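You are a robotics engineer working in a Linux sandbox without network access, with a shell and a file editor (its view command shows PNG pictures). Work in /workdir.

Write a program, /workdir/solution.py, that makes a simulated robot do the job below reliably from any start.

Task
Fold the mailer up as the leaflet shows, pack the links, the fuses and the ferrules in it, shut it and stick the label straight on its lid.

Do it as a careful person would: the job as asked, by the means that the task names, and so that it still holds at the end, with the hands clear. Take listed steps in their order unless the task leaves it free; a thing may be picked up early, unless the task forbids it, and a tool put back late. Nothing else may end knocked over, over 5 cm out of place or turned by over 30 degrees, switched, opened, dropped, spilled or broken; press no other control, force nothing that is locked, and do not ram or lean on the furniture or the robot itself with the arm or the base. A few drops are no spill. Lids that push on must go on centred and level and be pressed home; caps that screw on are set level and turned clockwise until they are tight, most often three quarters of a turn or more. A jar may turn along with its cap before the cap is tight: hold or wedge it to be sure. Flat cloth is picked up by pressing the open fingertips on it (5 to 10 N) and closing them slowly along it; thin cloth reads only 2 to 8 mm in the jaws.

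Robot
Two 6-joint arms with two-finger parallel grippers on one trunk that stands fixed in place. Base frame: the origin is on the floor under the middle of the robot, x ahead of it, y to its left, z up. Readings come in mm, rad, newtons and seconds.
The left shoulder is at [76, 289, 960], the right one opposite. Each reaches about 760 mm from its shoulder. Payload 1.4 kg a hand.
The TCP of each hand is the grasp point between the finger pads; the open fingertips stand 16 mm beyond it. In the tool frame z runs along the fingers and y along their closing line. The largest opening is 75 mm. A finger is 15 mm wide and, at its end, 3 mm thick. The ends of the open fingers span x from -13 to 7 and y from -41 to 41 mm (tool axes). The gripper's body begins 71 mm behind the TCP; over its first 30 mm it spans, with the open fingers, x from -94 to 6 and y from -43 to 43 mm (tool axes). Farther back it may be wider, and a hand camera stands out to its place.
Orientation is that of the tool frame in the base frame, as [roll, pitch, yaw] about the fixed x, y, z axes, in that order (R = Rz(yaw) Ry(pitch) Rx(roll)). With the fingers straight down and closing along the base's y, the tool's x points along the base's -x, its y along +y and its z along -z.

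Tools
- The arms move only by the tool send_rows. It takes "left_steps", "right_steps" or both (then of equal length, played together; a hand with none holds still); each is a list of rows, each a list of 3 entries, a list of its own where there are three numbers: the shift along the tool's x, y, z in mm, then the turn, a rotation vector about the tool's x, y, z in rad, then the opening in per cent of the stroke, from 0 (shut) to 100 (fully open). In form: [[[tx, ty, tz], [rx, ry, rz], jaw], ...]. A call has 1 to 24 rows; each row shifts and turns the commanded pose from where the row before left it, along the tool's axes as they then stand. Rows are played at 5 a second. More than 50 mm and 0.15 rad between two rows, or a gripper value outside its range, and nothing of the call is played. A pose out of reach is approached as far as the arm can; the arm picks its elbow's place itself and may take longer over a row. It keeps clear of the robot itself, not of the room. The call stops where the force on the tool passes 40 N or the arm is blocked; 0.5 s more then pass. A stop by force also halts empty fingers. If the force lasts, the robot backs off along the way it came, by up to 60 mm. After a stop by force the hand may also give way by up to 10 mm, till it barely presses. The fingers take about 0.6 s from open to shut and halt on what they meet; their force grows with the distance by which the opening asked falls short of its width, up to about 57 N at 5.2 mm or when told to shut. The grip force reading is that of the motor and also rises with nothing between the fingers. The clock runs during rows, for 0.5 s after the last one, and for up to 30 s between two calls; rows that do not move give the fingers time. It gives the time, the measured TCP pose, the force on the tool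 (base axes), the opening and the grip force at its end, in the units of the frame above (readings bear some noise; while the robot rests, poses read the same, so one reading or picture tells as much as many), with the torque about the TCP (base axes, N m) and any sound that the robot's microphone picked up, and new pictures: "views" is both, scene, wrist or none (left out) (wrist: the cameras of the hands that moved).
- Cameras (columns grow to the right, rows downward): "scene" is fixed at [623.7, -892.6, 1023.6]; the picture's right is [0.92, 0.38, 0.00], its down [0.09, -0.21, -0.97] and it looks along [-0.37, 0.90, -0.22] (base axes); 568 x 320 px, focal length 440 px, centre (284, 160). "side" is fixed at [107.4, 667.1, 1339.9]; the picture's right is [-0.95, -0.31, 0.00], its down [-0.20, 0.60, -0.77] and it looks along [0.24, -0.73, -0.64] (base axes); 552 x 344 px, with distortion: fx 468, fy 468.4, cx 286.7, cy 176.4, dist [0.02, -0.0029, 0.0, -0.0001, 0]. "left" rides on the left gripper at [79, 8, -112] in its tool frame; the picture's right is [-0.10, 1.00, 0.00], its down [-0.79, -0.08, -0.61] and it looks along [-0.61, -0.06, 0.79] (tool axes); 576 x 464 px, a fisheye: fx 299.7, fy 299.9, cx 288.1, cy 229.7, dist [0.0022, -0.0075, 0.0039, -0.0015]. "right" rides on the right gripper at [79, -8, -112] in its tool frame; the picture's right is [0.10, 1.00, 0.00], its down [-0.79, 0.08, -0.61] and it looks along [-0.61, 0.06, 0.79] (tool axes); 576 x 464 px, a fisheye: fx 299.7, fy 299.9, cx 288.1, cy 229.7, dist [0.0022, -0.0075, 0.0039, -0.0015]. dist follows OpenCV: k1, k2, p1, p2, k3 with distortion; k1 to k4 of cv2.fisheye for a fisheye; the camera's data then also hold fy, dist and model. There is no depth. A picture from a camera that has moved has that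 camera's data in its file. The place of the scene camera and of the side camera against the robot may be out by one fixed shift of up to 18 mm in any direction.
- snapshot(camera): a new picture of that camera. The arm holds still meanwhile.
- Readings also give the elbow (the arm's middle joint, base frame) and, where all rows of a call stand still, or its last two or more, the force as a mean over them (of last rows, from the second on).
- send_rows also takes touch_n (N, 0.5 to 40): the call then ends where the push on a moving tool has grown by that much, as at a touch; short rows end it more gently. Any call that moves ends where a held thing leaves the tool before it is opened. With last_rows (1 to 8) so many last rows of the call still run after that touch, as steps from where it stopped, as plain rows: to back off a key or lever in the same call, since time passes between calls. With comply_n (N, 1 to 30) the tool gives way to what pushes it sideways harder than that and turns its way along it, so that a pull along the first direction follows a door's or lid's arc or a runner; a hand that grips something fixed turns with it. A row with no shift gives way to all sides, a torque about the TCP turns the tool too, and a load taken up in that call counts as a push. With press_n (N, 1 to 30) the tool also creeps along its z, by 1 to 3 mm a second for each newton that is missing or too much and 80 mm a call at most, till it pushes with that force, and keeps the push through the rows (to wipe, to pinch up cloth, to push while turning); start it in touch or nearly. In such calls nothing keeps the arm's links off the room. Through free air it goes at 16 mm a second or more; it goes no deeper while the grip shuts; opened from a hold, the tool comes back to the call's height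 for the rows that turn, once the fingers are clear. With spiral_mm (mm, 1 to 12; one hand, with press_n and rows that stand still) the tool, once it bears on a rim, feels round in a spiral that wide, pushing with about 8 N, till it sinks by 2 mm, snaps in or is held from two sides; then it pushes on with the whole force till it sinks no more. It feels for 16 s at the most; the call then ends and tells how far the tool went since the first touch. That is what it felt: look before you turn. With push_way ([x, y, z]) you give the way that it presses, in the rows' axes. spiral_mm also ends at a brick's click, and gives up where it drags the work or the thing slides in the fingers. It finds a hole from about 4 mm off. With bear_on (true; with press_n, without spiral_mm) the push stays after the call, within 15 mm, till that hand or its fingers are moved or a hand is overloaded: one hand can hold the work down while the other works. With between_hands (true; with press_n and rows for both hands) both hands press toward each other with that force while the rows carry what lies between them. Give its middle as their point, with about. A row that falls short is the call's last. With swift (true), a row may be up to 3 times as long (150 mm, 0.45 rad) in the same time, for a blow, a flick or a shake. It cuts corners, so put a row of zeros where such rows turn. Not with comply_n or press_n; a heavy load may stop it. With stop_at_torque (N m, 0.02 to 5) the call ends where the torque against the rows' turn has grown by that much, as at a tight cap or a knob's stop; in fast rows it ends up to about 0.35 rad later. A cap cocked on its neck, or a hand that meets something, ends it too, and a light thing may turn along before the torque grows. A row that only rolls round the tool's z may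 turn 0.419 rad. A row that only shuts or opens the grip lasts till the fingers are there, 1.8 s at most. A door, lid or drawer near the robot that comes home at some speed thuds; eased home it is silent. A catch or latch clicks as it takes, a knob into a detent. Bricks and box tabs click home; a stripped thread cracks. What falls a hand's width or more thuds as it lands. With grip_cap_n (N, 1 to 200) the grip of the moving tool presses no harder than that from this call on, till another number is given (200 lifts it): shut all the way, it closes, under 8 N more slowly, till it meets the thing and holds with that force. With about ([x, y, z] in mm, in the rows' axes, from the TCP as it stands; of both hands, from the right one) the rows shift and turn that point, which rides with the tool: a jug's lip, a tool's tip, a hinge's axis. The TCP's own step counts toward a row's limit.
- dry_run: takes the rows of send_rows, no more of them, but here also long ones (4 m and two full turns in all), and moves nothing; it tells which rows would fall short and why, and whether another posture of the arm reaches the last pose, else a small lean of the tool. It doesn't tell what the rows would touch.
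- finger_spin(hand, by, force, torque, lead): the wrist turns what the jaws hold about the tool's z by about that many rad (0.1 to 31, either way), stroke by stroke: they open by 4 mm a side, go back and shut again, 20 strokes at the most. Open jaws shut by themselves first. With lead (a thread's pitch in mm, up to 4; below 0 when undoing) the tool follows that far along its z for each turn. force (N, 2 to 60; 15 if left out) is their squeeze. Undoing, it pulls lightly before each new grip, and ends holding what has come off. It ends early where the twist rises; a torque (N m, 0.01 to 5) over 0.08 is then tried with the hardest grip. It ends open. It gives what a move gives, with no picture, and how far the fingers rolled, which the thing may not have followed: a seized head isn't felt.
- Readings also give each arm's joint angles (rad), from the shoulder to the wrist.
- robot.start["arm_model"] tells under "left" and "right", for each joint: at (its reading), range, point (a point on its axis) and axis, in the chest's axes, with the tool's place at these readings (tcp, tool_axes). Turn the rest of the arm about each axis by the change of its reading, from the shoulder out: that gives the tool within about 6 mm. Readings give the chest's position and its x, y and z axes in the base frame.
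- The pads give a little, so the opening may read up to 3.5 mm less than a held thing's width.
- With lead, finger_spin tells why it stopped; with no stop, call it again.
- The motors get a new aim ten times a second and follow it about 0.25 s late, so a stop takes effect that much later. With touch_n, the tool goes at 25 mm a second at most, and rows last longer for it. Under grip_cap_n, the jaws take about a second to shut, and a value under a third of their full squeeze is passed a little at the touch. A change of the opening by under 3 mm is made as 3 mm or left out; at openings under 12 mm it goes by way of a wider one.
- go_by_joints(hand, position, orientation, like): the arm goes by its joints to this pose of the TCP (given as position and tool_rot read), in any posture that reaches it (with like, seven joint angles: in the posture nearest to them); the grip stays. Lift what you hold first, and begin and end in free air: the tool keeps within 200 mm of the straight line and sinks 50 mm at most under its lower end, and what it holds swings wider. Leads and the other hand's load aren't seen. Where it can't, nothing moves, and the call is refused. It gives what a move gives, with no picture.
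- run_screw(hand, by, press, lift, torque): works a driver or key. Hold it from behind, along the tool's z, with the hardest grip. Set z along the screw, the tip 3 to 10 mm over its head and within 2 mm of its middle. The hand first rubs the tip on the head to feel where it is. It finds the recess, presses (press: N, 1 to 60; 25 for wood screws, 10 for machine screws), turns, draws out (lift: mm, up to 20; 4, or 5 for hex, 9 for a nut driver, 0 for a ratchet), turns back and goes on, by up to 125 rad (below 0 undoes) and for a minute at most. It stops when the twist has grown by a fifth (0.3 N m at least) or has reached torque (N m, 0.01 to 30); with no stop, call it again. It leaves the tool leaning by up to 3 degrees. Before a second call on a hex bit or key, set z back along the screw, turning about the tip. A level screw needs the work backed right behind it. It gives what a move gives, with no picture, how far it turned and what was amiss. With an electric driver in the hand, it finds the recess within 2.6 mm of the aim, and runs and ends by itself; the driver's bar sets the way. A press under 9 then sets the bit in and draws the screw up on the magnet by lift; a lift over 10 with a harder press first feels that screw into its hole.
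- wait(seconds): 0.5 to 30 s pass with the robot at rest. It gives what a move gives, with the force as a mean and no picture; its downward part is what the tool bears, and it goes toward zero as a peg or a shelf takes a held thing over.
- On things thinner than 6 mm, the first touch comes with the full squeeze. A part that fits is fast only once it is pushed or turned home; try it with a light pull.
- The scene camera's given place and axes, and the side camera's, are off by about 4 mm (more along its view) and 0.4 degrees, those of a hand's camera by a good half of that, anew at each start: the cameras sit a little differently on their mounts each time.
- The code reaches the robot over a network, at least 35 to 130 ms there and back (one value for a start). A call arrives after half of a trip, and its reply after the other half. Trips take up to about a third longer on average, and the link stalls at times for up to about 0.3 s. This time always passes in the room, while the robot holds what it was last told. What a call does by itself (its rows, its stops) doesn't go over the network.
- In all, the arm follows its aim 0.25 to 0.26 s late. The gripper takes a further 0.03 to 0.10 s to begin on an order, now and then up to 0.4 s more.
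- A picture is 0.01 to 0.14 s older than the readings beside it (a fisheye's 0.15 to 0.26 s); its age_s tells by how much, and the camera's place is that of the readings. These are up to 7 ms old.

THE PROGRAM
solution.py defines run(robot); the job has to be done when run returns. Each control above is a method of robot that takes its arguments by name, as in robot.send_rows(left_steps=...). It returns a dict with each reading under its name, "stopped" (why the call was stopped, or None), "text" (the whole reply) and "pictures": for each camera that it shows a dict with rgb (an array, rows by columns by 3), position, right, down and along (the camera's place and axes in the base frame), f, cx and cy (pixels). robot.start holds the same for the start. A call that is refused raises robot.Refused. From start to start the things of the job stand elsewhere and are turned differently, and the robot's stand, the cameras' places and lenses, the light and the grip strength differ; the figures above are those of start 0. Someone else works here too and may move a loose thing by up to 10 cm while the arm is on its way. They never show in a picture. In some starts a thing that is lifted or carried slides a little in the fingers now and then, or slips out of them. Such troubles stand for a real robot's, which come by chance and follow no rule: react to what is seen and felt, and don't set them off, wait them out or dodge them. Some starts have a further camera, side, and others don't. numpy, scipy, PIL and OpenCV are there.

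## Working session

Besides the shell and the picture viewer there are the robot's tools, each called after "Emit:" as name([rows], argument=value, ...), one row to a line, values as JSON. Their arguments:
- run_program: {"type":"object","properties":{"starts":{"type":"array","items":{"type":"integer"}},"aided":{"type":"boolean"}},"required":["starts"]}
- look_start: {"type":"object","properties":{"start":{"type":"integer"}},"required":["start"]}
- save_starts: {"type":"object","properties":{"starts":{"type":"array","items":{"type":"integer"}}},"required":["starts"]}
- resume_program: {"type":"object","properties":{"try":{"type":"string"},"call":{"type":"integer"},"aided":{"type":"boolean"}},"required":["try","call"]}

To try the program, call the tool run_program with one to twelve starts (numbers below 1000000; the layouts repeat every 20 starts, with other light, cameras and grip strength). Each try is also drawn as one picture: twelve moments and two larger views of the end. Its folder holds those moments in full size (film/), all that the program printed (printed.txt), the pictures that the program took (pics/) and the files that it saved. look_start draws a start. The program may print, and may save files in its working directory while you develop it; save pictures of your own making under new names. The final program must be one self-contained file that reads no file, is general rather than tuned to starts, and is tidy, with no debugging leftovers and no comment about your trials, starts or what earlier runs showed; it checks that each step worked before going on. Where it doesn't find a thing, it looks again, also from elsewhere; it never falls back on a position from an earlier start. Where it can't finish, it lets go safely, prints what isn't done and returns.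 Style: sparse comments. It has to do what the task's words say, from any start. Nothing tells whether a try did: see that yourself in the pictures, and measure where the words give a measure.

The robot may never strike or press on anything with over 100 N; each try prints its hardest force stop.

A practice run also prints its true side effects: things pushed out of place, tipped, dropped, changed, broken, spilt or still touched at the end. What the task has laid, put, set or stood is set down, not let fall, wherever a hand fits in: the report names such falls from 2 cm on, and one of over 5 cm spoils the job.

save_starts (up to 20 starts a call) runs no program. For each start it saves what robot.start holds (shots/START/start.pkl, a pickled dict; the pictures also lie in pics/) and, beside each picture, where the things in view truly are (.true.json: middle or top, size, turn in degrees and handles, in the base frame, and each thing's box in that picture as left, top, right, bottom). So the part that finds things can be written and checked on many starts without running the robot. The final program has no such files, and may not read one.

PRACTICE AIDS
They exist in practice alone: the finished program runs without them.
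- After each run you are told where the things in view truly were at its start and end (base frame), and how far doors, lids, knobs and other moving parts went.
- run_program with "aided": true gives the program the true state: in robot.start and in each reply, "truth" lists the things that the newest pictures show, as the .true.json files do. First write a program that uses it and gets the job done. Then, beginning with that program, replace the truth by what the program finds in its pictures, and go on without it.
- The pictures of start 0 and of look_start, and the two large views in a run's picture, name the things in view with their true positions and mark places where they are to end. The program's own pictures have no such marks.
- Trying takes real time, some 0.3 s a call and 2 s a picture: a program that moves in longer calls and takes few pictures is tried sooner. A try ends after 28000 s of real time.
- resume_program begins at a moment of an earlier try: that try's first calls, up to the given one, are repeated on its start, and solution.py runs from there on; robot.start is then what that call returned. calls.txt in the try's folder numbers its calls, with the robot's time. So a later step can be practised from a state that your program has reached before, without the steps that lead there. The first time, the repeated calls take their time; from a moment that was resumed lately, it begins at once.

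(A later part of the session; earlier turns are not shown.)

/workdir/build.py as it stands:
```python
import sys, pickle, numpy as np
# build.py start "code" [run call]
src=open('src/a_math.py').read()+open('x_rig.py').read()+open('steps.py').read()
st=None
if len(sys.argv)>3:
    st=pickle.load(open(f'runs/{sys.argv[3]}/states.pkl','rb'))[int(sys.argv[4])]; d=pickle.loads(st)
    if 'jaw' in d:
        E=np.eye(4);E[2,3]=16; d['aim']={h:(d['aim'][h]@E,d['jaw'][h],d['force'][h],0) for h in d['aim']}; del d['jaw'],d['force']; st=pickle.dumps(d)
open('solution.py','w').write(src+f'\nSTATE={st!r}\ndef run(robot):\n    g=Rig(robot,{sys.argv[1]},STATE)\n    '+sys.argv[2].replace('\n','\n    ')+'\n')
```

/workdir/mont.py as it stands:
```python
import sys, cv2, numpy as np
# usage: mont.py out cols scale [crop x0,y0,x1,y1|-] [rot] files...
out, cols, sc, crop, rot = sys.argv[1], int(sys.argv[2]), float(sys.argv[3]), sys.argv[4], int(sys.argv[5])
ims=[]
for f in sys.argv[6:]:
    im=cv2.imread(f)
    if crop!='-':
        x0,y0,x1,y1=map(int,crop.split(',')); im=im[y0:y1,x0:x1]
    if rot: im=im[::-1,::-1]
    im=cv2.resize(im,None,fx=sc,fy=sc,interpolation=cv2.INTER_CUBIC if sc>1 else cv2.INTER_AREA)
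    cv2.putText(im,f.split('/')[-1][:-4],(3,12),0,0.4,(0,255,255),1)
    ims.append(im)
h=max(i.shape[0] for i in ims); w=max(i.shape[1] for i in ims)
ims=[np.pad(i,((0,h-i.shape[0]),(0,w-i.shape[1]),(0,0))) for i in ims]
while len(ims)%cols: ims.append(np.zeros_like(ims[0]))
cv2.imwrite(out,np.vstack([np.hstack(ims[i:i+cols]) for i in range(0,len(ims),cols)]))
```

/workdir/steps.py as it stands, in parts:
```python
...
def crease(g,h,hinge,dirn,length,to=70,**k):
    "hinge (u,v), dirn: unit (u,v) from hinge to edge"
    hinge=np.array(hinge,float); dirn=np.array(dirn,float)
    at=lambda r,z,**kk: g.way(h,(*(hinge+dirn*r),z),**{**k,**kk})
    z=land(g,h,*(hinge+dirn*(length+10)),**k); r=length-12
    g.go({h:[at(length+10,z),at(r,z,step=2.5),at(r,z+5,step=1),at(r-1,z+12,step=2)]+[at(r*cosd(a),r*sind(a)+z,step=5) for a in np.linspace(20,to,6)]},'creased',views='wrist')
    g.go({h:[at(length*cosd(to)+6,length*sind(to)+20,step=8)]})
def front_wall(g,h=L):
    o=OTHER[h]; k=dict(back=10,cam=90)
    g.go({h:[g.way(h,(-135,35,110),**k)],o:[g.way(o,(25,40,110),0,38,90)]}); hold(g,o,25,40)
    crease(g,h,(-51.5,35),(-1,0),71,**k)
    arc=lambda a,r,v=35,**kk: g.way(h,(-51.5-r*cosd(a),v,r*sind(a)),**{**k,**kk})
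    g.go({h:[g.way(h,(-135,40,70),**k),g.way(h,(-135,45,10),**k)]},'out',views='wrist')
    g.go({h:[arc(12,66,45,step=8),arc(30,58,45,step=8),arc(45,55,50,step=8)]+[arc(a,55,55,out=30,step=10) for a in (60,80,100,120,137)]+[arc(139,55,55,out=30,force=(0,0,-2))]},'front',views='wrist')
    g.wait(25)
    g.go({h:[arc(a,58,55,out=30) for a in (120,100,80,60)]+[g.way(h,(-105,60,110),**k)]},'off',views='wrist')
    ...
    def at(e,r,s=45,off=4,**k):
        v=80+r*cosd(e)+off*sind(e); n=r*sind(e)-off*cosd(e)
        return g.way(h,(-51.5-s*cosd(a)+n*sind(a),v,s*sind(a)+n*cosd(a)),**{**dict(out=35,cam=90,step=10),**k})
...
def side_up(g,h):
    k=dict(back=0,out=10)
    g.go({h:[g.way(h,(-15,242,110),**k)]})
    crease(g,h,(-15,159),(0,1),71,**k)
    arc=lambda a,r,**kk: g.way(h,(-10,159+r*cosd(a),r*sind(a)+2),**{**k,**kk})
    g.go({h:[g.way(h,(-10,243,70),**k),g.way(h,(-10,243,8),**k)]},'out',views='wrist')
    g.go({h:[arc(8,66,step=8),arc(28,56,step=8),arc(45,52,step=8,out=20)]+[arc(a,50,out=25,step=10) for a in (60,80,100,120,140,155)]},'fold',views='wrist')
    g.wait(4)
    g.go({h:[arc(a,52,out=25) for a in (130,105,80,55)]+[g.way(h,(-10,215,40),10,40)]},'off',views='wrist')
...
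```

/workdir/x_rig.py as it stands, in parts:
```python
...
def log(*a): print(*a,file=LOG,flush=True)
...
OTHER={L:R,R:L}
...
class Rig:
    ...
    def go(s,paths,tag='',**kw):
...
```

Emit:
resume_program(try="011_start5", call=7, aided=true)

```text
start 5: the program crashed; ended at 99 s after 32 calls; force stops 0; side effects: mb box is still touched; picture: runs/021_start5/film.png
truly, at the start (base frame, mm): mailer middle [351.0, 0.0, 721.0], turned -80.0 degrees; links middle [543.0, -144.0, 737.0], turned -4.0 degrees; mailer inside top [355.0, 1.0, 723.0], turned -80.0 degrees; fuses middle [537.0, -222.0, 737.0], turned -4.0 degrees; ferrules middle [531.0, -300.0, 737.0], turned -4.0 degrees; label middle [442.0, 405.0, 795.0], turned -91.0 degrees; mailer left front ear middle [249.0, 86.0, 721.0], turned to -0.0 degrees (shut 90.0, open 0.0); mailer left outer wall middle [330.0, 117.0, 721.0], turned to -0.0 degrees (shut 90.0, open 0.0); mailer front wall middle [266.0, -15.0, 721.0], turned to 0.0 degrees (shut 90.0, open 0.0); mailer left wall top middle [323.0, 156.0, 721.0], turned to -0.0 degrees (shut 90.0, open 0.0); mailer left inner wall middle [317.0, 193.0, 721.0], turned to -0.0 degrees (shut 90.0, open 0.0); mailer left back ear middle [417.0, 117.0, 721.0], turned to 0.0 degrees (shut 90.0, open 0.0); mailer back wall middle [437.0, 16.0, 721.0], turned to -0.0 degrees (shut 90.0, open 0.0); mailer right front ear middle [285.0, -116.0, 721.0], turned to -0.0 degrees (shut 90.0, open 0.0); mailer right outer wall middle [372.0, -117.0, 721.0], turned to -0.0 degrees (shut 90.0, open 0.0); mailer left lid wing middle [503.0, 127.0, 721.0], turned to 0.0 degrees (shut 90.0, open 0.0)
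truly, at the end (base frame, mm): mailer middle [382.0, 20.0, 721.0], turned -85.0 degrees; links middle [543.0, -144.0, 737.0], turned -4.0 degrees; mailer inside top [386.0, 20.0, 723.0], turned -85.0 degrees; fuses middle [537.0, -222.0, 737.0], turned -4.0 degrees; ferrules middle [531.0, -300.0, 737.0], turned -4.0 degrees; label middle [442.0, 405.0, 795.0], turned -91.0 degrees; mailer right outer wall middle [393.0, -99.0, 721.0], turned to 0.0 degrees (shut 90.0, open 0.0); mailer front wall middle [296.0, 12.0, 722.0], turned to -0.0 degrees (shut 90.0, open 0.0); mailer left front ear middle [288.0, 115.0, 722.0], turned to 0.0 degrees (shut 90.0, open 0.0); mailer right back ear middle [477.0, -75.0, 722.0], turned to 0.0 degrees (shut 90.0, open 0.0); mailer back wall middle [469.0, 28.0, 721.0], turned to 0.0 degrees (shut 90.0, open 0.0); mailer right wall top middle [396.0, -137.0, 722.0], turned to -0.0 degrees (shut 90.0, open 0.0); mailer right front ear middle [306.0, -90.0, 722.0], turned to 0.0 degrees (shut 90.0, open 0.0); mailer right inner wall middle [400.0, -175.0, 722.0], turned to -0.0 degrees (shut 90.0, open 0.0); mailer right lid wing middle [562.0, -63.0, 722.0], turned to 0.0 degrees (shut 90.0, open 0.0); mailer left outer wall middle [372.0, 138.0, 722.0], turned to 0.0 degrees (shut 90.0, open 0.0)
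truly, parts that move: mailer left front ear turns from 90 (shut) to 0 (open) degrees: -0 at the start, -0 to -0 on the way, 0 at the end; mailer left outer wall turns from 90 (shut) to 0 (open) degrees: -0 at the start, -0 to -0 on the way, 0 at the end; mailer front wall turns from 90 (shut) to 0 (open) degrees: 0 at the start, 0 to 5.3 on the way, -0 at the end; mailer left wall top turns from 90 (shut) to 0 (open) degrees: -0 at the start, -0 to -0 on the way, 0 at the end; mailer left inner wall turns from 90 (shut) to 0 (open) degrees: -0 at the start, -0 to -0 on the way, -0 at the end; mailer left back ear turns from 90 (shut) to 0 (open) degrees: 0 at the start, 0 to 0 on the way, 0 at the end; mailer back wall turns from 90 (shut) to 0 (open) degrees: -0 at the start, -0 to -0 on the way, 0 at the end; mailer right front ear turns from 90 (shut) to 0 (open) degrees: -0 at the start, -0 to -0 on the way, 0 at the end
short
```

```bash
cd /workdir && cat $(ls -d runs/* | tail -1)/log.txt | tr -s ' ' | cut -c1-150
```

```text
8 l e[-1 1 0] F[0 1 0] r e[-1 0 -1] F[1 1 0] [0 0] 8 
9 r e[ 0 -1 -1] F[ 0 -1 -1] [0 0] 8 
10 r e[-1 -2 0] F[ 0 1 11] [0 0] 8 
TEST 0 12 {'back': 10, 'cam': 90}
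11 l e[-1 1 5] F[-2 1 7] [0 0] 8 
12 l e[-16 3 0] F[-5 1 4] [0 0] 8 
13 l e[-7 4 -2] F[-1 0 -1] [1 0] 7 
14 l e[2 2 1] F[ 1 1 -2] [1 0] 7 
TEST -2 14 {'back': 10, 'cam': 90}
15 l e[0 3 5] F[-2 2 7] [0 0] 7 
16 l e[-19 3 2] F[-6 1 6] [0 0] 7 
17 l e[-5 2 -1] F[-1 1 -1] [1 1] 7 
18 l e[3 2 1] F[ 0 0 -2] [1 1] 7 
TEST -4 14 {'back': 10, 'cam': 90}
19 l e[2 3 5] F[-2 2 7] [0 0] 7 
20 l e[-19 5 4] F[-6 2 8] [0 0] 7 
21 l e[-7 3 0] F[ 0 -1 -1] [1 0] 6 
22 l e[3 3 1] F[ 1 0 -1] [1 0] 6 
TEST -2 14 {'back': 0, 'cam': 90}
23 l e[0 3 4] F[-2 2 6] [0 0] 6 
24 l e[-18 3 2] F[-4 1 3] [0 0] 6 
25 l e[-18 4 -4] F[-2 -2 -3] [0 0] 6 front=5 
26 l e[-2 0 1] F[ 2 0 -1] [1 0] 6 
TEST -4 14 {'back': 0, 'cam': 90}
27 l e[-2 2 4] F[-1 1 5] [0 0] 6 
28 l e[-18 4 4] F[-5 1 4] [0 0] 6 
29 l e[-17 5 -3] F[-3 -2 -3] [0 1] 5 front=5 
30 l e[-1 0 2] F[ 0 0 -2] [0 1] 5 
TEST -2 14 {'back': 20, 'cam': 90}
31 l e[-1 3 10] F[1 0 1] [0 0] 5 
32 l e[-1 2 11] F[-2 1 1] [0 0] 5 
33 l e[ 0 1 12] F[ 0 -1 -2] [0 0] 5 
34 l e[ 0 3 12] F[ 1 -1 -2] [0 0] 5 
TEST -4 14 {'back': 20, 'cam': 90}
35 l e[-2 6 11] F[0 1 1] [0 0] 5 
36 l e[ 0 3 12] F[-1 2 2] [0 0] 5 
37 l e[ 0 3 12] F[ 0 0 -1] [0 0] 5 
38 l e[-1 4 12] F[ 0 -1 -2] [0 0] 5 
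TEST -2 14 {'back': 35, 'cam': 90}
39 l e[ 0 4 32] F[ 2 -1 1] [0 0] 5 left hand out of reach, approached as far as the arm can: row 1 (row 1: the arm would meet the robot's body; short 
```

```bash
cd /workdir && python3 - <<'E'
s=open('steps.py').read()
s=s.replace("g.go({h:[at(length+10,z),at(r,z,step=2.5),","g.go({h:[at(length+10,z-2),at(r,z-2,step=2.5),")
s=s.replace("r=length-12","r=length-14")
s=s.replace("o=OTHER[h]; k=dict(back=10,cam=90)","o=OTHER[h]; k=dict(back=0,cam=90)")
s=s.replace("k=dict(back=0,out=10)","k=dict(back=0,out=0)")
open('steps.py','w').write(s)
E
python3 build.py 5 "g.go({L:[g.way(L,(-135,35,60),back=0,cam=90)],R:[g.way(R,(10,40,60),0,38,170)]});front_wall(g); g.look(); front_ear(g,L); side_up(g,L); g.look(); side_roll(g,L)" 011_start5 7
cat > lg.sh <<'E'
cat $(ls -d runs/* | tail -1)/log.txt | tr -s ' ' | sed 's/\[ /[/g' | cut -c1-${1:-220}
E
chmod +x lg.sh
```

```text
(no output)
```

Emit:
resume_program(try="011_start5", call=7, aided=true)

```text
start 5: the program crashed; ended at 37 s after 6 calls; force stops 0; side effects: mb box is still touched; picture: runs/022_start5/film.png
truly, at the start (base frame, mm): mailer middle [351.0, 0.0, 721.0], turned -80.0 degrees; links middle [543.0, -144.0, 737.0], turned -4.0 degrees; mailer inside top [355.0, 1.0, 723.0], turned -80.0 degrees; fuses middle [537.0, -222.0, 737.0], turned -4.0 degrees; ferrules middle [531.0, -300.0, 737.0], turned -4.0 degrees; label middle [442.0, 405.0, 795.0], turned -91.0 degrees; mailer left front ear middle [249.0, 86.0, 721.0], turned to -0.0 degrees (shut 90.0, open 0.0); mailer left outer wall middle [330.0, 117.0, 721.0], turned to -0.0 degrees (shut 90.0, open 0.0); mailer front wall middle [266.0, -15.0, 721.0], turned to 0.0 degrees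 (shut 90.0, open 0.0); mailer left wall top middle [323.0, 156.0, 721.0], turned to -0.0 degrees (shut 90.0, open 0.0); mailer left inner wall middle [317.0, 193.0, 721.0], turned to -0.0 degrees (shut 90.0, open 0.0); mailer left back ear middle [417.0, 117.0, 721.0], turned to 0.0 degrees (shut 90.0, open 0.0); mailer back wall middle [437.0, 16.0, 721.0], turned to -0.0 degrees (shut 90.0, open 0.0); mailer right front ear middle [285.0, -116.0, 721.0], turned to -0.0 degrees (shut 90.0, open 0.0); mailer right outer wall middle [372.0, -117.0, 721.0], turned to -0.0 degrees (shut 90.0, open 0.0); mailer left lid wing middle [503.0, 127.0, 721.0], turned to 0.0 degrees (shut 90.0, open 0.0)
truly, at the end (base frame, mm): mailer middle [379.0, 18.0, 721.0], turned -83.0 degrees; links middle [543.0, -144.0, 737.0], turned -4.0 degrees; mailer inside top [383.0, 19.0, 723.0], turned -83.0 degrees; fuses middle [537.0, -222.0, 737.0], turned -4.0 degrees; ferrules middle [531.0, -300.0, 737.0], turned -4.0 degrees; label middle [442.0, 405.0, 795.0], turned -91.0 degrees; mailer front wall middle [293.0, 7.0, 722.0], turned to 0.2 degrees (shut 90.0, open 0.0); mailer right outer wall middle [394.0, -100.0, 722.0], turned to 0.0 degrees (shut 90.0, open 0.0); mailer back wall middle [466.0, 29.0, 722.0], turned to 0.0 degrees (shut 90.0, open 0.0); mailer right back ear middle [477.0, -73.0, 722.0], turned to 0.0 degrees (shut 90.0, open 0.0); mailer left front ear middle [281.0, 109.0, 722.0], turned to 0.0 degrees (shut 90.0, open 0.0); mailer right wall top middle [399.0, -138.0, 722.0], turned to 0.0 degrees (shut 90.0, open 0.0); mailer right front ear middle [307.0, -95.0, 722.0], turned to 0.0 degrees (shut 90.0, open 0.0); mailer left outer wall middle [364.0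, 136.0, 721.0], turned to -0.0 degrees (shut 90.0, open 0.0); mailer right inner wall middle [404.0, -176.0, 722.0], turned to -0.0 degrees (shut 90.0, open 0.0); mailer right lid wing middle [562.0, -58.0, 722.0], turned to 0.0 degrees (shut 90.0, open 0.0)
truly, parts that move: mailer left front ear turns from 90 (shut) to 0 (open) degrees: -0 at the start, -0 to -0 on the way, 0 at the end; mailer left outer wall turns from 90 (shut) to 0 (open) degrees: -0 at the start, -0 to -0 on the way, -0 at the end; mailer front wall turns from 90 (shut) to 0 (open) degrees: 0 at the start, 0 to 0.2 on the way, 0.2 at the end; mailer left wall top turns from 90 (shut) to 0 (open) degrees: -0 at the start, -0 to -0 on the way, -0 at the end; mailer left inner wall turns from 90 (shut) to 0 (open) degrees: -0 at the start, -0 to -0 on the way, -0 at the end; mailer left back ear turns from 90 (shut) to 0 (open) degrees: 0 at the start, 0 to 0 on the way, 0 at the end; mailer back wall turns from 90 (shut) to 0 (open) degrees: -0 at the start, -0 to -0 on the way, 0 at the end; mailer right front ear turns from 90 (shut) to 0 (open) degrees: -0 at the start, -0 to -0 on the way, 0 at the end
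short
```

```bash
cd /workdir && ./lg.sh 300
```

```text
8 l e[-1 2 0] F[0 1 0] r e[-1 0 -2] F[1 1 0] [0 0] 8 
9 l e[0 0 1] F[0 0 -2] r e[-1 -1 -2] F[4 1 -1] [0 0] 8 
10 r e[-3 -2 0] F[-1 -1 11] [0 0] 8 
11 l e[-1 2 4] F[-1 0 6] [0 0] 8 
13 creased l e[-10 1 -4] F[0 0 -1] [1 0] 7 left hand out of reach, approached as far as the arm can: row 10 (row 10: the arm would meet the other arm; short by 4.0 mm and 0.017 rad)
```

```bash
cd /workdir && python3 - <<'E'
s=open('steps.py').read()
s=s.replace("g.go({h:[at(length+10,z-2),at(r,z-2,step=2.5),at(r,z+5,step=1),at(r-1,z+12,step=2)]+","g.go({h:[at(length+10,z-2),at(r,z-2,step=2.5)]})\n    g.go({h:[at(r,z+5,step=1),at(r-1,z+12,step=2)]},'lifted',views='wrist')\n    g.go({h:")
open('steps.py','w').write(s)
E
grep -n "def crease" -A10 steps.py | head -12
python3 build.py 16 "g.look(); hold(g,R,-10,35,38,135); side_up(g,L); g.look(); side_roll(g,L)" 013_start16 2
```

```text
10:def crease(g,h,hinge,dirn,length,to=70,**k):
11-    "hinge (u,v), dirn: unit (u,v) from hinge to edge"
12-    hinge=np.array(hinge,float); dirn=np.array(dirn,float)
13-    at=lambda r,z,**kk: g.way(h,(*(hinge+dirn*r),z),**{**k,**kk})
14-    z=land(g,h,*(hinge+dirn*(length+10)),**k); r=length-14
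15-    g.go({h:[at(length+10,z-2),at(r,z-2,step=2.5)]})
16-    g.go({h:[at(r,z+5,step=1),at(r-1,z+12,step=2)]},'lifted',views='wrist')
17-    g.go({h:[at(r*cosd(a),r*sind(a)+z,step=5) for a in np.linspace(20,to,6)]},'creased',views='wrist')
18-    g.go({h:[at(length*cosd(to)+6,length*sind(to)+20,step=8)]})
19-def front_wall(g,h=L):
20-    o=OTHER[h]; k=dict(back=0,cam=90)
```

Emit:
resume_program(try="013_start16", call=2, aided=true)

```text
start 16: the program crashed; ended at 60 s after 21 calls; force stops 0; side effects: mb box is still touched; mb box left side is still touched; mb box left inner is still touched; picture: runs/023_start16/film.png
truly, at the start (base frame, mm): mailer middle [324.0, 10.0, 721.0], turned -87.0 degrees; links middle [565.0, -179.0, 737.0], turned -4.0 degrees; mailer inside top [328.0, 10.0, 723.0], turned -87.0 degrees; fuses middle [560.0, -257.0, 737.0], turned -4.0 degrees; ferrules middle [554.0, -334.0, 737.0], turned -4.0 degrees; label middle [441.0, 424.0, 795.0], turned -91.0 degrees; mailer left outer wall middle [318.0, 129.0, 721.0], turned to -0.0 degrees (shut 90.0, open 0.0); mailer left wall top middle [316.0, 168.0, 721.0], turned to -0.0 degrees (shut 90.0, open 0.0); mailer left back ear middle [404.0, 117.0, 721.0], turned to 0.0 degrees (shut 90.0, open 0.0); mailer left front ear middle [233.0, 109.0, 721.0], turned to -0.0 degrees (shut 90.0, open 0.0); mailer left inner wall middle [314.0, 206.0, 721.0], turned to -0.0 degrees (shut 90.0, open 0.0); mailer back wall middle [411.0, 15.0, 721.0], turned to -0.0 degrees (shut 90.0, open 0.0); mailer front wall middle [237.0, 6.0, 721.0], turned to 0.0 degrees (shut 90.0, open 0.0); mailer left lid wing middle [491.0, 117.0, 721.0], turned to 0.0 degrees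 (shut 90.0, open 0.0); mailer lid middle [496.0, 19.0, 721.0], turned to -0.0 degrees (shut 90.0, open 0.0); mailer right outer wall middle [330.0, -109.0, 721.0], turned to -0.0 degrees (shut 90.0, open 0.0)
truly, at the end (base frame, mm): mailer middle [324.0, 11.0, 721.0], turned -87.0 degrees; links middle [565.0, -179.0, 737.0], turned -4.0 degrees; mailer inside top [328.0, 12.0, 723.0], turned -87.0 degrees; fuses middle [560.0, -257.0, 737.0], turned -4.0 degrees; ferrules middle [554.0, -334.0, 737.0], turned -4.0 degrees; label middle [441.0, 424.0, 795.0], turned -91.0 degrees; mailer left inner wall middle [321.0, 85.0, 768.0], turned to 143.6 degrees (shut 90.0, open 0.0); mailer left wall top middle [320.0, 102.0, 796.0], turned to 14.4 degrees (shut 90.0, open 0.0); mailer left outer wall middle [320.0, 99.0, 757.0], turned to 83.3 degrees (shut 90.0, open 0.0); mailer right outer wall middle [330.0, -108.0, 722.0], turned to 0.0 degrees (shut 90.0, open 0.0); mailer front wall middle [238.0, 7.0, 722.0], turned to 0.0 degrees (shut 90.0, open 0.0); mailer right front ear middle [244.0, -95.0, 722.0], turned to 0.0 degrees (shut 90.0, open 0.0); mailer left front ear middle [234.0, 110.0, 722.0], turned to 0.0 degrees (shut 90.0, open 0.0); mailer left back ear middle [405.0, 118.0, 722.0], turned to 0.0 degrees (shut 90.0, open 0.0); mailer back wall middle [411.0, 15.0, 721.0], turned to -0.0 degrees (shut 90.0, open 0.0); mailer right wall top middle [332.0, -146.0, 722.0], turned to -0.0 degrees (shut 90.0, open 0.0)
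truly, parts that move: mailer left outer wall turns from 90 (shut) to 0 (open) degrees: -0 at the start, -0 to 93.8 on the way, 83.3 at the end; mailer left wall top turns from 90 (shut) to 0 (open) degrees: -0 at the start, -0 to 25.6 on the way, 14.4 at the end; mailer left back ear turns from 90 (shut) to 0 (open) degrees: 0 at the start, 0 to 0 on the way, 0 at the end; mailer left front ear turns from 90 (shut) to 0 (open) degrees: -0 at the start, -0 to -0 on the way, 0 at the end; mailer left inner wall turns from 90 (shut) to 0 (open) degrees: -0 at the start, -0 to 154.4 on the way, 143.6 at the end; mailer back wall turns from 90 (shut) to 0 (open) degrees: -0 at the start, -0 to -0 on the way, -0 at the end; mailer front wall turns from 90 (shut) to 0 (open) degrees: 0 at the start, 0 to 0 on the way, 0 at the end; mailer left lid wing turns from 90 (shut) to 0 (open) degrees: 0 at the start, 0 to 0 on the way, 0 at the end
short
```

```bash
cd /workdir && ./lg.sh 300
```

```text
3 r e[-2 -3 3] F[-1 0 13] [0 2] 3 
4 l e[-3 3 -1] F[0 0 0] [0 2] 3 
5 l e[-2 1 2] F[1 0 5] [0 2] 3 
6 l e[-2 20 2] F[0 5 4] [0 2] 3 
7 lifted l e[-2 20 1] F[0 3 -1] [0 2] 3 Linner=2 Louter=2 Lwall_top=3 
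8 creased l e[-3 28 6] F[0 6 2] [0 2] 3 Linner=38 Lwall_top=15 
9 l e[2 3 1] F[1 -1 -2] [0 2] 3 Linner=16 
10 out l e[-1 2 -2] F[0 0 1] [0 2] 3 Linner=16 
11 fold l e[-2 6 -3] F[-4 2 2] [0 1] 3 Linner=144 Lwall_top=14 
13 off l e[-2 0 -2] F[0 -1 2] [0 1] 3 Linner=84 Lwall_top=5 
14 l e[1 0 -2] F[0 1 2] [0 0] 3 Linner=84 Lwall_top=5 
15 land l e[-2 2 2] F[-1 3 6] [0 0] 3 Linner=125 Lwall_top=8 
16 lift l e[0 6 -5] F[2 3 -3] [0 0] 3 Linner=134 Louter=18 Lwall_top=10 
17 up l e[0 5 -5] F[-1 4 2] [0 0] 3 Linner=85 Louter=89 Lwall_top=5 
18 roll l e[-3 1 0] F[0 2 0] [0 0] 3 Linner=108 Louter=94 Lwall_top=7 
19 roll l e[-1 1 0] F[-3 2 3] [0 0] 3 Linner=125 Louter=94 Lwall_top=8 
20 roll l e[0 3 0] F[-2 2 3] [0 0] 3 Linner=148 Louter=87 Lwall_top=10 
21 roll l e[-1 2 0] F[0 2 1] [0 0] 3 Linner=154 Louter=87 Lwall_top=19 
22 roll l e[-1 0 0] F[-2 2 1] [0 0] 3 Linner=154 Louter=90 Lwall_top=26 
23 off l e[19 -52 -85] F[1 -1 -2] [0 0] 3 Linner=144 Louter=83 Lwall_top=14 left hand out of reach, approached as far as the arm can: row 6 (row 6: the arm would meet the robot's body; short by 5.0 mm and 0.0 rad)
```

```bash
cd /workdir && ls runs/023_start16/pics/*.png runs/023_start16/film | tr '\n' ' ' | sed 's|runs/023_start16/||g'; python3 mont.py v/a.png 3 0.75 - 1 $(ls runs/023_start16/pics/*left.png | tail -6)
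```

```text
pics/010_left.png pics/011_left.png pics/014_left.png pics/015_left.png pics/018_left.png pics/021_left.png pics/022_left.png pics/024_left.png pics/025_left.png pics/027_left.png pics/028_left.png pics/029_left.png pics/030_left.png pics/032_left.png pics/032_scene.png  film: 00_0s.png 01_6s.png 02_12s.png 03_18s.png 04_24s.png 05_32s.png 06_39s.png 07_47s.png 08_52s.png 09_58s.png 10_60s.png 11_60s.png 
```

View /workdir/v/a.png

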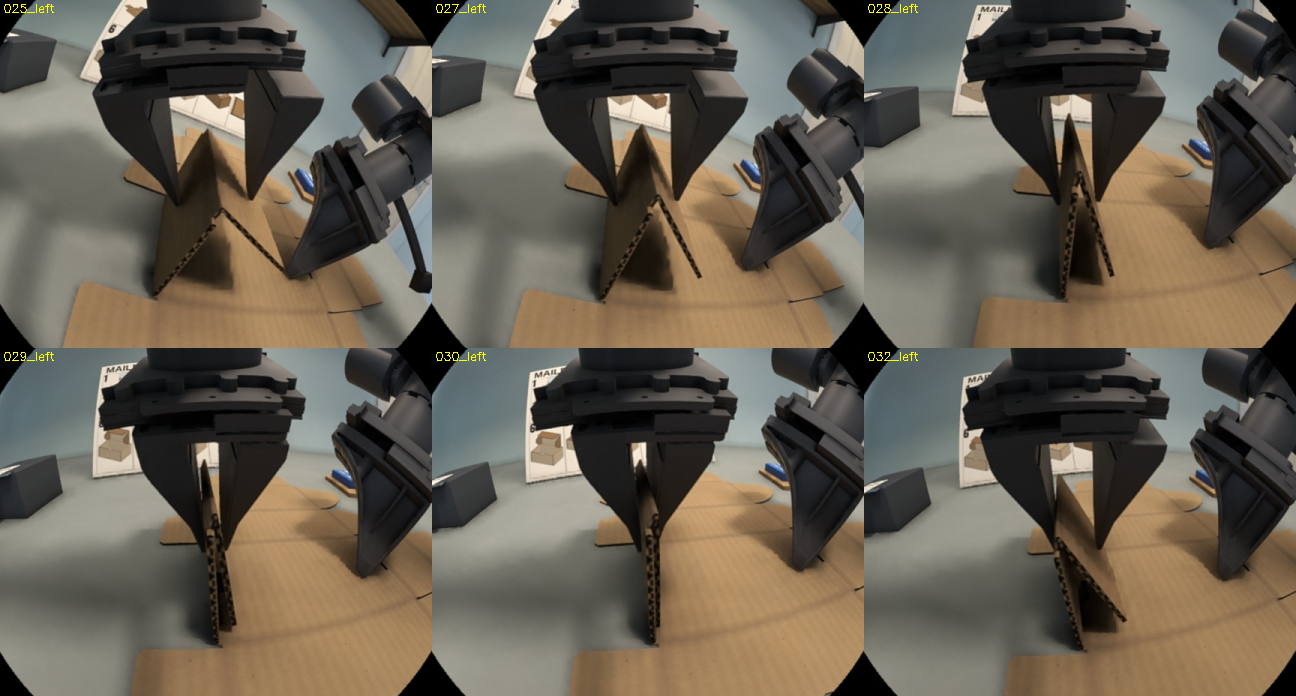

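```bash
cd /workdir && sed -n 1,200p rep.py | cut -c1-260
```

```text
"""My own rough model of arms + blank, for designing motions offline."""
import mujoco, sys
exec(open('src/a_math.py').read())
D=math.radians
def mir(P): return [(u,-v) for u,v in P]
def rect(u0,u1,v0,v1): return [(u0,v0),(u1,v0),(u1,v1),(u0,v1)]
EAR=[(54.5,79.9),(57,127),(104,127),(119,103),(120.5,79.9)]
WING=[(125.5,72),(127,85),(131,95),(142,111),(155,124),(167,134),(194,134),(216,72)]
TUCK=[(222.4,68),(268,66.5),(281,61),(287,47)]
PAN={'base':(None,None,None,0,rect(-51.5,51.5,-83.1,83.1)),
 'front wall':('base',(-51.5,0),(0,1),160,rect(-122.4,-51.5,-79.9,79.9)),
 'back wall':('base',(51.5,0),(0,-1),160,rect(51.5,122.4,-79.9,79.9)),
 'lid':('back wall',(122.4,0),(0,-1),144,rect(122.4,222.4,-72,72)),
 'tuck flap':('lid',(222.4,0),(0,-1),136,TUCK+mir(TUCK)[::-1])}
for n,s in (('left',1),('right',-1)):
    m=lambda P,a=1:[(a*u,s*v) for u,v in P]
    PAN.update({n+' front ear':('front wall',(0,s*79.9),(s,0),66,m(EAR,-1)),n+' back ear':('back wall',(0,s*79.9),(s,0),66,m(EAR)),
     n+' lid wing':('lid',(0,s*72),(s,0),90,m(WING)),n+' outer wall':('base',(0,s*83.1),(s,0),105,m(rect(-52.8,52.8,83.1,154.2))),
     n+' wall top':(n+' outer wall',(0,s*154.2),(s,0),97,m(rect(-48.5,48.5,154.2,161.1))),
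     n+' inner wall':(n+' wall top',(0,s*161.1),(s,0),97,m([(-48.3,161.1),(48.3,161.1),(45.5,230),(-45.5,230)]))})
FING=[(0,2,-3.5,5),(16,4.5,-13,6),(30,7,-22,6),(50,15,-38,6),(68,23,-62,6),(76,23.5,-94,6),(87,23.5,-94,6)]
f=lambda a:' '.join('%.6g'%x for x in np.ravel(a))
mm=lambda a:f(np.array(a,float)/1000)
class Refused(Exception): pass
class Robot:
    Refused=Refused
    def __init__(s,x=340,y=0,yaw=0,k=.03,dens=.5,mu=.4,muf=1.,frac=.535,seed=None):
        A='';B='';act='';s.frac=frac
        def panel(n):
            nonlocal A
            par,at,ax,L,P=PAN[n]; A+=f'<mesh name="{n}" vertex="{mm([(u,v,z) for u,v in P for z in (-1.35,1.35)])}"/>'
            j=f'<joint name="{n}" pos="{mm((*at,0))}" axis="{f((*ax,0))}" range="{D(-60)} {D(140)}" armature="2e-6" damping="{k*L/105*.03}" solimplimit=".99 .999 .001"/>' if par else '<freejoint/>'
            w=f'pos="{mm((x,y,721.4))}" euler="0 0 {D(yaw)}"' if not par else ''
            return f'<body name="{n}" {w}>{j}<geom name="{n}" type="mesh" mesh="{n}" density="{dens/.0027}" friction="{mu}" rgba=".85 .65 .4 1"/>'+''.join(panel(c) for c in PAN if PAN[c][0]==n)+'</body>'
        B+=panel('base')
        for i in range(len(FING)-1):
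            for sg in (1,-1): A+=f'<mesh name="f{i}{sg}" vertex="{mm([(xx,sg*yy,16-d) for d,t,x0,x1 in FING[i:i+2] for xx in (x0,x1) for yy in (0,t)])}"/>'
        for h in HANDS:
            sd=SIDE[h]; ways=[[0,0,-sd],[0,1,0],[0,1,0],[0,1,0],[0,0,sd],[-sd,0,0]]; ct=2 if sd>0 else 4
            G=f'contype="{ct}" conaffinity="{7-ct}" friction="{muf}" rgba="{".45 .5 .7 1" if sd>0 else ".45 .65 .5 1"}" mass="0"'
            B+=f'<body pos="0 {.3*sd} 0" gravcomp="1">'; nxt=list(JOINT_AT[1:])+[np.array([480,0,1284])]
            for i in range(6):
                kp=80 if i<3 else 10
                B+=f'<body gravcomp="1"><inertial pos="{mm((JOINT_AT[i]+nxt[i])/2)}" mass="{[.2,1.4,1,.45,.4,.6][i]}" diaginertia=".001 .001 .001"/><joint name="{h}{i}" pos="{mm(JOINT_AT[i])}" axis="{f(ways[i])}" armature="{.03 if i<3 else .002}" damping="{5 i
                act+=f'<position joint="{h}{i}" kp="{kp}"/>'
                if i==2: B+=f'<geom name="{h} forearm" type="capsule" size=".03" fromto="{mm([(140,0,1284),(325,0,1284)])}" {G}/>'
                if i==3: B+=f'<geom name="{h} motor" type="cylinder" size=".03" fromto="{mm([(399,0,1320),(399,0,1380)])}" {G}/>'
            B+=f'<body name="{h}" gravcomp="1" pos="{mm(TOOL_ZERO[:3,3])}" xyaxes="{f(TOOL_ZERO[:3,:2].T)}"><geom name="{h} palm" type="box" pos="{mm((-44,0,-82))}" size="{mm((50,42,11))}" {G}/><geom name="{h} neck" type="cylinder" size=".029" fromto="{mm([(-4
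            for sg in (1,-1):
                B+=f'<body gravcomp="1"><inertial pos="0 0 -.04" mass=".05" diaginertia="2e-5 2e-5 2e-5"/><joint name="{h}f{sg}" type="slide" axis="0 {sg} 0" armature=".3" damping="150"/>'+''.join(f'<geom name="{h} finger{i}{"+-"[sg<0]}" type="mesh" mesh="f{i}
                act+=f'<position joint="{h}f{sg}" kp="22000" forcerange="-57 57"/>'
            B+='</body>'*8
        s.m=m=mujoco.MjModel.from_xml_string(f'<mujoco><compiler angle="radian"/><option timestep=".002" integrator="implicitfast" cone="elliptic" impratio="5" tolerance="1e-7"/><default><geom solimp=".99 .999 .001" solref=".005 1"/></default><asset>{A}</asset
        s.d=d=mujoco.MjData(m); s.names=list(PAN)[1:]; s.ja=np.array([m.joint(n).qposadr[0] for n in s.names]); s.ji=np.array([m.joint(n).id for n in s.names])
        s.k=np.array([k*PAN[n][3]/105 for n in s.names]); s.c=np.zeros(16); s.j=np.zeros(16); s.age=np.zeros(16); s.locked=np.zeros(16,bool)
        s.cmd={};s.qc={};s.jaw={h:75. for h in HANDS};s.cap={h:57 for h in HANDS}; s.frames=[]; s.touch={}; s.peak=np.zeros(16); s.film=0; s.tf=0
        for i,h in enumerate(HANDS):
            s.cmd[h]=pose((300,SIDE[h]*250,950),axes(-UP,(-1,0,0))); s.qc[h]=inverse(h,s.cmd[h])[0]; a=m.joint(h+'0').qposadr[0]
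            d.qpos[a:a+8]=d.ctrl[8*i:8*i+8]=np.r_[s.qc[h]-JOINT_ZERO,.0375,.0375]
        s.tick(30); s.start=s.reply()
    def tick(s,n=1):
        m,d=s.m,s.d
        for _ in range(n):
            q=np.degrees(d.qpos[s.ja]); s.peak=np.maximum(s.peak,q); up=s.c+.7+.115*abs(s.c); load=(q-11)*.64>up
            s.age=np.where(load,s.age+.01,0); s.c=np.maximum(s.c,((q-11)*(s.frac+.125*(1-np.exp(-s.age/15)))-.7)/1.115*(q>12)-99*(q<=12)); s.c=np.minimum(s.c,q+30)
            b=(.7+.115*abs(s.c))/4; s.j=np.clip(s.j,q-b,q+b)
            for i in (s.names.index('left outer wall'),s.names.index('right outer wall')):
                if not s.locked[i] and q[i]>80 and q[i:i+3].sum()>267.5: s.locked[i:i+3]=True
            m.jnt_stiffness[s.ji]=np.where(s.locked,.5,5*s.k); m.qpos_spring[s.ja]=np.radians(np.where(s.locked,90,(s.c+4*s.j)/5))
            mujoco.mj_step(m,d,5)
            if round(d.time*100)%5==0:
                for c in d.contact:
                    a,b=sorted((c.geom1,c.geom2))
                    if b>17 and c.dist<0: s.touch[m.geom(a).name+'/'+m.geom(b).name.replace('left ','L').replace('right ','R').replace('finger','f')]=1
            if s.film and d.time>s.tf: s.tf=d.time+s.film; s.shot()
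    def angles(s): return dict(zip(s.names,np.degrees(s.d.qpos[s.ja])))
    def frame(s,n): b=s.d.body(n); return pose(b.xpos*1000,b.xmat.reshape(3,3))
    def reply(s,text=''):
        r={'clock':round(s.d.time,1),'stopped':None,'text':text,'pictures':{}}
        for i,h in enumerate(HANDS):
            a=s.m.joint(h+'0').qposadr[0]; q=s.d.qpos[a:a+6]+JOINT_ZERO; T,P,W=chain(h,q)
            J=np.r_[np.cross(W,(T[:3,3]-P)/1000).T,W.T]
            r[h+'_position']=T[:3,3]; r[h+'_tool_rot']=Rotation.from_matrix(T[:3,:3]).as_euler('xyz'); r[h+'_gripper_width']=round(s.d.qpos[a+6:a+8].sum()*1000,1)
            r[h+'_force']=-np.linalg.lstsq(J.T,s.d.actuator_force[8*i:8*i+6],rcond=1e-3)[0][:3]
        B=s.frame('base'); r['truth']=[dict(name='mailer',centre=list(B[:3,3].round(1)),yaw=round(math.degrees(yaw_of(B))-90,1),tilt=round(math.degrees(math.acos(min(1,B[2,2])))))]+[dict(name='mailer '+n,now=round(a,1)) for n,a in s.angles().items()]
        if s.touch: r['text']+='['+' '.join(k.replace('left ','L').replace('right ','R').replace(' wall','').replace(' ','_') for k in s.touch)+']'
        s.touch={}
        return r
    def send_rows(s,left_steps=None,right_steps=None,grip_cap_n=None,**kw):
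        rows={h:r for h,r in zip(HANDS,(left_steps,right_steps)) if r}; text=''
        for n in range(len(list(rows.values())[0])+3):
            go={}
            for h in rows:
                i=HANDS.index(h); q=s.qc[h]
                if grip_cap_n: s.m.actuator_forcerange[8*i+6:8*i+8]=-min(57,grip_cap_n),min(57,grip_cap_n)
                if n<len(rows[h]):
                    t,w,j=rows[h][n]; s.cmd[h]=s.cmd[h]@twist(np.r_[t,w]); q,mg=inverse(h,s.cmd[h]); s.jaw[h]=j*.75
                    if mg<0: text=f'{h} out of reach {q.round(2)}'
                go[h]=(s.qc[h],q); s.qc[h]=q
            for k in range(20):
                for h,(a,b) in go.items():
                    i=8*HANDS.index(h); s.d.ctrl[i:i+6]=a+(b-a)*(k+1)/20-JOINT_ZERO
                    s.d.ctrl[i+6:i+8]+=np.clip((s.jaw[h] if s.jaw[h]>0 else -3)/2000-s.d.ctrl[i+6],-.0006,.0006)*(s.jaw[h]>0 or s.d.ctrl[i+6]>0)
                s.tick()
        return s.reply(text)
    def wait(s,seconds): s.tick(int(seconds*100)); return s.reply()
    def snapshot(s,camera): return {}
    def save(s): return {k:(mujoco.MjData.__copy__(v) if k=='d' else __import__('copy').deepcopy(v)) for k,v in s.__dict__.items() if k not in('m','frames')}
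    def shot(s,tag='',views=None,W=280,H=220):
        ims=[]
        for az,el in views or getattr(s,'views',((150,25),)):
            al=-np.array([math.cos(D(az))*math.cos(D(el)),math.sin(D(az))*math.cos(D(el)),math.sin(D(el))]); ri=unit(np.cross(al,UP)); do=np.cross(al,ri)
            o=s.d.body('base').xpos+np.array(getattr(s,'centre',(20,0,60)))/1000-al*.9; X,Y=np.meshgrid(np.arange(W)-W/2,np.arange(H)-H/2); F=getattr(s,'zoom',600)
            V=al+X[...,None]/F*ri+Y[...,None]/F*do; gid=np.zeros(W*H,np.int32); dist=np.zeros(W*H); nr=np.zeros(W*H*3)
            V=V.reshape(-1,3); V/=np.linalg.norm(V,axis=1)[:,None]; nr=nr.reshape(-1,3); ray=mujoco.mj_ray
            for i in range(W*H): ray(s.m,s.d,o,V[i],None,1,-1,gid[i:i+1],nr[i])
            im=s.m.geom_rgba[gid][:,:3]*(.55+.45*abs(nr.reshape(-1,3)@unit((.3,.5,.8))))[:,None]; im=im.reshape(H,W,3); G=s.m.geom_bodyid[gid].reshape(H,W)
            im[:-1,:-1][(G[1:,:-1]!=G[:-1,:-1])|(G[:-1,1:]!=G[:-1,:-1])]*=.4; ims.append(im)
        im=np.ascontiguousarray((np.vstack(ims)[...,::-1]*255).astype(np.uint8)); cv2.putText(im,f'{s.d.time:.1f} {tag}',(3,12),0,.45,(0,0,200)); s.frames.append(im)
    def sheet(s,cols=6,out='v/a.png'):
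        F=s.frames+[s.frames[0]*0]*(-len(s.frames)%cols); cv2.imwrite(out,np.vstack([np.hstack(F[i:i+cols]) for i in range(0,len(F),cols)]))
if __name__=='__main__':
    import time; t=time.time(); r=Robot(); r.wait(5); print(time.time()-t, r.m.body_subtreemass[1]); r.shot(); print(time.time()-t); r.sheet(1)
```

```bash
cd /workdir && tail -4 runs/023_start16/calls.txt | cut -c1-150; python3 build.py 16 "w=lambda u,z,j=10,b=35,**k: g.way(L,(u,79.6,z),b,0,jaw=j,step=4,**k)
g.go({L:[w(3,32,10,25)]*3+[w(36,28)]},'lean',views='wrist')
for z in (18,12,6,0,-6,-12): g.go({L:[w(36,z)]},f'z{z}',views='wrist')
g.go({L:[w(36,20)]},'up',views='wrist')
g.go({L:[w(36,20,24)]*3},'open',views='both')" 023_start16 22
```

```text
20 54.8 s send_rows
21 55.8 s send_rows
22 57.5 s send_rows
23 59.9 s send_rows
```

Emit:
resume_program(try="023_start16", call=22, aided=true)

```text
start 16: the program ran to its end; ended at 76 s after 9 calls; force stops 0; side effects: mb box is still touched; mb box left side is still touched; mb box left inner is still touched; picture: runs/024_start16/film.png
truly, at the start (base frame, mm): mailer middle [324.0, 10.0, 721.0], turned -87.0 degrees; links middle [565.0, -179.0, 737.0], turned -4.0 degrees; mailer inside top [328.0, 10.0, 723.0], turned -87.0 degrees; fuses middle [560.0, -257.0, 737.0], turned -4.0 degrees; ferrules middle [554.0, -334.0, 737.0], turned -4.0 degrees; label middle [441.0, 424.0, 795.0], turned -91.0 degrees; mailer left outer wall middle [318.0, 129.0, 721.0], turned to -0.0 degrees (shut 90.0, open 0.0); mailer left wall top middle [316.0, 168.0, 721.0], turned to -0.0 degrees (shut 90.0, open 0.0); mailer left back ear middle [404.0, 117.0, 721.0], turned to 0.0 degrees (shut 90.0, open 0.0); mailer left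 front ear middle [233.0, 109.0, 721.0], turned to -0.0 degrees (shut 90.0, open 0.0); mailer left inner wall middle [314.0, 206.0, 721.0], turned to -0.0 degrees (shut 90.0, open 0.0); mailer back wall middle [411.0, 15.0, 721.0], turned to -0.0 degrees (shut 90.0, open 0.0); mailer front wall middle [237.0, 6.0, 721.0], turned to 0.0 degrees (shut 90.0, open 0.0); mailer left lid wing middle [491.0, 117.0, 721.0], turned to 0.0 degrees (shut 90.0, open 0.0); mailer lid middle [496.0, 19.0, 721.0], turned to -0.0 degrees (shut 90.0, open 0.0); mailer right outer wall middle [330.0, -109.0, 721.0], turned to -0.0 degrees (shut 90.0, open 0.0)
truly, at the end (base frame, mm): mailer middle [324.0, 11.0, 721.0], turned -88.0 degrees; links middle [565.0, -179.0, 737.0], turned -4.0 degrees; mailer inside top [328.0, 11.0, 723.0], turned -88.0 degrees; fuses middle [560.0, -257.0, 737.0], turned -4.0 degrees; ferrules middle [554.0, -334.0, 737.0], turned -4.0 degrees; label middle [441.0, 424.0, 795.0], turned -91.0 degrees; mailer left outer wall middle [320.0, 99.0, 757.0], turned to 81.9 degrees (shut 90.0, open 0.0); mailer left inner wall middle [321.0, 92.0, 766.0], turned to 152.2 degrees (shut 90.0, open 0.0); mailer left wall top middle [320.0, 104.0, 795.0], turned to 17.1 degrees (shut 90.0, open 0.0); mailer left back ear middle [405.0, 118.0, 722.0], turned to 0.0 degrees (shut 90.0, open 0.0); mailer right outer wall middle [329.0, -108.0, 722.0], turned to 0.0 degrees (shut 90.0, open 0.0); mailer front wall middle [238.0, 8.0, 722.0], turned to 0.0 degrees (shut 90.0, open 0.0); mailer right front ear middle [243.0, -95.0, 722.0], turned to 0.0 degrees (shut 90.0, open 0.0); mailer back wall middle [411.0, 15.0, 721.0], turned to -0.0 degrees (shut 90.0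, open 0.0); mailer right wall top middle [331.0, -146.0, 722.0], turned to -0.0 degrees (shut 90.0, open 0.0); mailer right back ear middle [414.0, -88.0, 722.0], turned to 0.0 degrees (shut 90.0, open 0.0)
truly, parts that move: mailer left outer wall turns from 90 (shut) to 0 (open) degrees: -0 at the start, -0 to 93.8 on the way, 81.9 at the end; mailer left wall top turns from 90 (shut) to 0 (open) degrees: -0 at the start, -0 to 25.6 on the way, 17.1 at the end; mailer left back ear turns from 90 (shut) to 0 (open) degrees: 0 at the start, 0 to 0 on the way, 0 at the end; mailer left front ear turns from 90 (shut) to 0 (open) degrees: -0 at the start, -0 to -0 on the way, 0 at the end; mailer left inner wall turns from 90 (shut) to 0 (open) degrees: -0 at the start, -0 to 154.4 on the way, 152.2 at the end; mailer back wall turns from 90 (shut) to 0 (open) degrees: -0 at the start, -0 to -0 on the way, -0 at the end; mailer front wall turns from 90 (shut) to 0 (open) degrees: 0 at the start, 0 to 0 on the way, 0 at the end; mailer left lid wing turns from 90 (shut) to 0 (open) degrees: 0 at the start, 0 to 0 on the way, 0 at the end
```

```bash
cd /workdir && ./lg.sh 300; python3 mont.py v/a.png 4 0.55 - 1 $(ls $(ls -d runs/* | tail -1)/pics/*left.png | tail -8)
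```

```text
23 lean l e[-10 2 -5] F[-2 -1 2] [0 0] 3 Linner=154 Louter=88 Lwall_top=23 
24 z18 l e[-4 2 -2] F[0 0 1] [0 0] 3 Linner=154 Louter=88 Lwall_top=23 
25 z12 l e[-3 2 3] F[-3 0 8] [0 0] 3 Linner=154 Louter=88 Lwall_top=23 
26 z6 l e[-3 1 8] F[-6 3 15] [0 0] 3 Linner=154 Louter=88 Lwall_top=23 
27 z0 l e[-3 1 14] F[-7 3 22] [0 0] 3 Linner=154 Louter=88 Lwall_top=23 
28 z-6 l e[-2 1 20] F[-9 4 29] [0 0] 3 Linner=154 Louter=89 Lwall_top=24 
29 z-12 l e[-3 2 23] F[-11 4 33] [0 0] 2 Linner=154 Louter=89 Lwall_top=23 
30 up l e[-2 2 -2] F[0 0 -3] [0 0] 2 Linner=154 Louter=88 Lwall_top=24 
31 open l e[-1 1 -1] F[0 -1 0] [0 0] 2 Linner=152 Louter=82 Lwall_top=17 
```

```bash
cd /workdir
grep -n "neck" rep.py | cut -c240-900; grep -h -i "dry" runs/01[12]*/log.txt | head -3 | cut -c1-400; grep -l dry_run runs/*/solution.py
```

```text
=".029" fromto="{mm([(-44,0,-90),(-44,0,-190)])}" {G}/><geom name="{h} camera" type="box" pos="{mm((84,8*sd,-118))}" size="{mm((12,12,12))}" {G}/><geom name="{h} stalk" type="capsule" size=".004" fromto="{mm([(-20,0,-118),(79,8*sd,-118)])}" {G}/>'
runs/009_start5/solution.py
runs/010_start5/solution.py
```

```bash
cd /workdir && grep -n -B3 -A8 "dry_run" runs/010_start5/solution.py | cut -c1-220 | tail -30; head -c 900 runs/009_start5/log.txt
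```

```text
209-        rows=[];C=g.cmd[h]
210-        for T in (pose((0,0,0))@pose((A[0,3],A[1,3],max(A[2,3],930)),A[:3,:3]),A,pose(d)@A):
211-            E=inv(C)@T; C=T; rows.append([list(E[:3,3]),list(rotvec(E[:3,:3])),0])
212:        g.n+=1; return robot.dry_run(**{h+'_steps':rows})['text'][28:110]
213-    for z in (720,740,760,780,820,860,900):
214-        log('cam back',z,probe(L,tipped((350,150,z),(0,0,-1),(-1,0,0)),(-200,0,0)))
215-    for z in (720,760,820):
216-        log('cam left',z,probe(L,tipped((350,100,z),(0,0,-1),(0,1,0)),(-250,0,0)))
217-    hold=lambda z: M@low((5,-35,z),lean(-90,35),way(-90))
218-    Z=both(70,30,180,8)
219-    at=lambda u,z: M@low((u,35,z),Z,way(70))
220-    g.play({R:g.swing(R,hold(60)),L:g.swing(L,at(-100,90))},{L:0,R:0})
19 16
['right_steps'] 0.14773821830749512 {'stopped': None, 'text': 'every row is in reach', 'every row is in reach': '', 'pictures': {}}
['left_steps'] 0.16297435760498047 {'stopped': None, 'text': "left hand would fall short: row 14, 15, 16 (row 14: the arm would meet the robot's body; short by 8.0 mm and 0.087 rad; no clear posture reaches the last pose from here)", 'left hand would fall short': "row 14, 15, 16 (row 14: the arm would meet the robot's body; short by 8.0 mm and 0.087 rad; no clear posture reaches the last pose from here)", 'pictures': {}}
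['left_steps', 'right_steps'] 0.19530224800109863 {'stopped': None, 'text': "left hand would fall short: row 14, 15, 16 (row 14: the arm would meet the robot's body; short by 8.0 mm and 0.087 rad; no clear posture reaches the last pose from here)", 'left hand would fall short': "row 14, 15, 16 (row 14: the arm would meet the robot's bo
```

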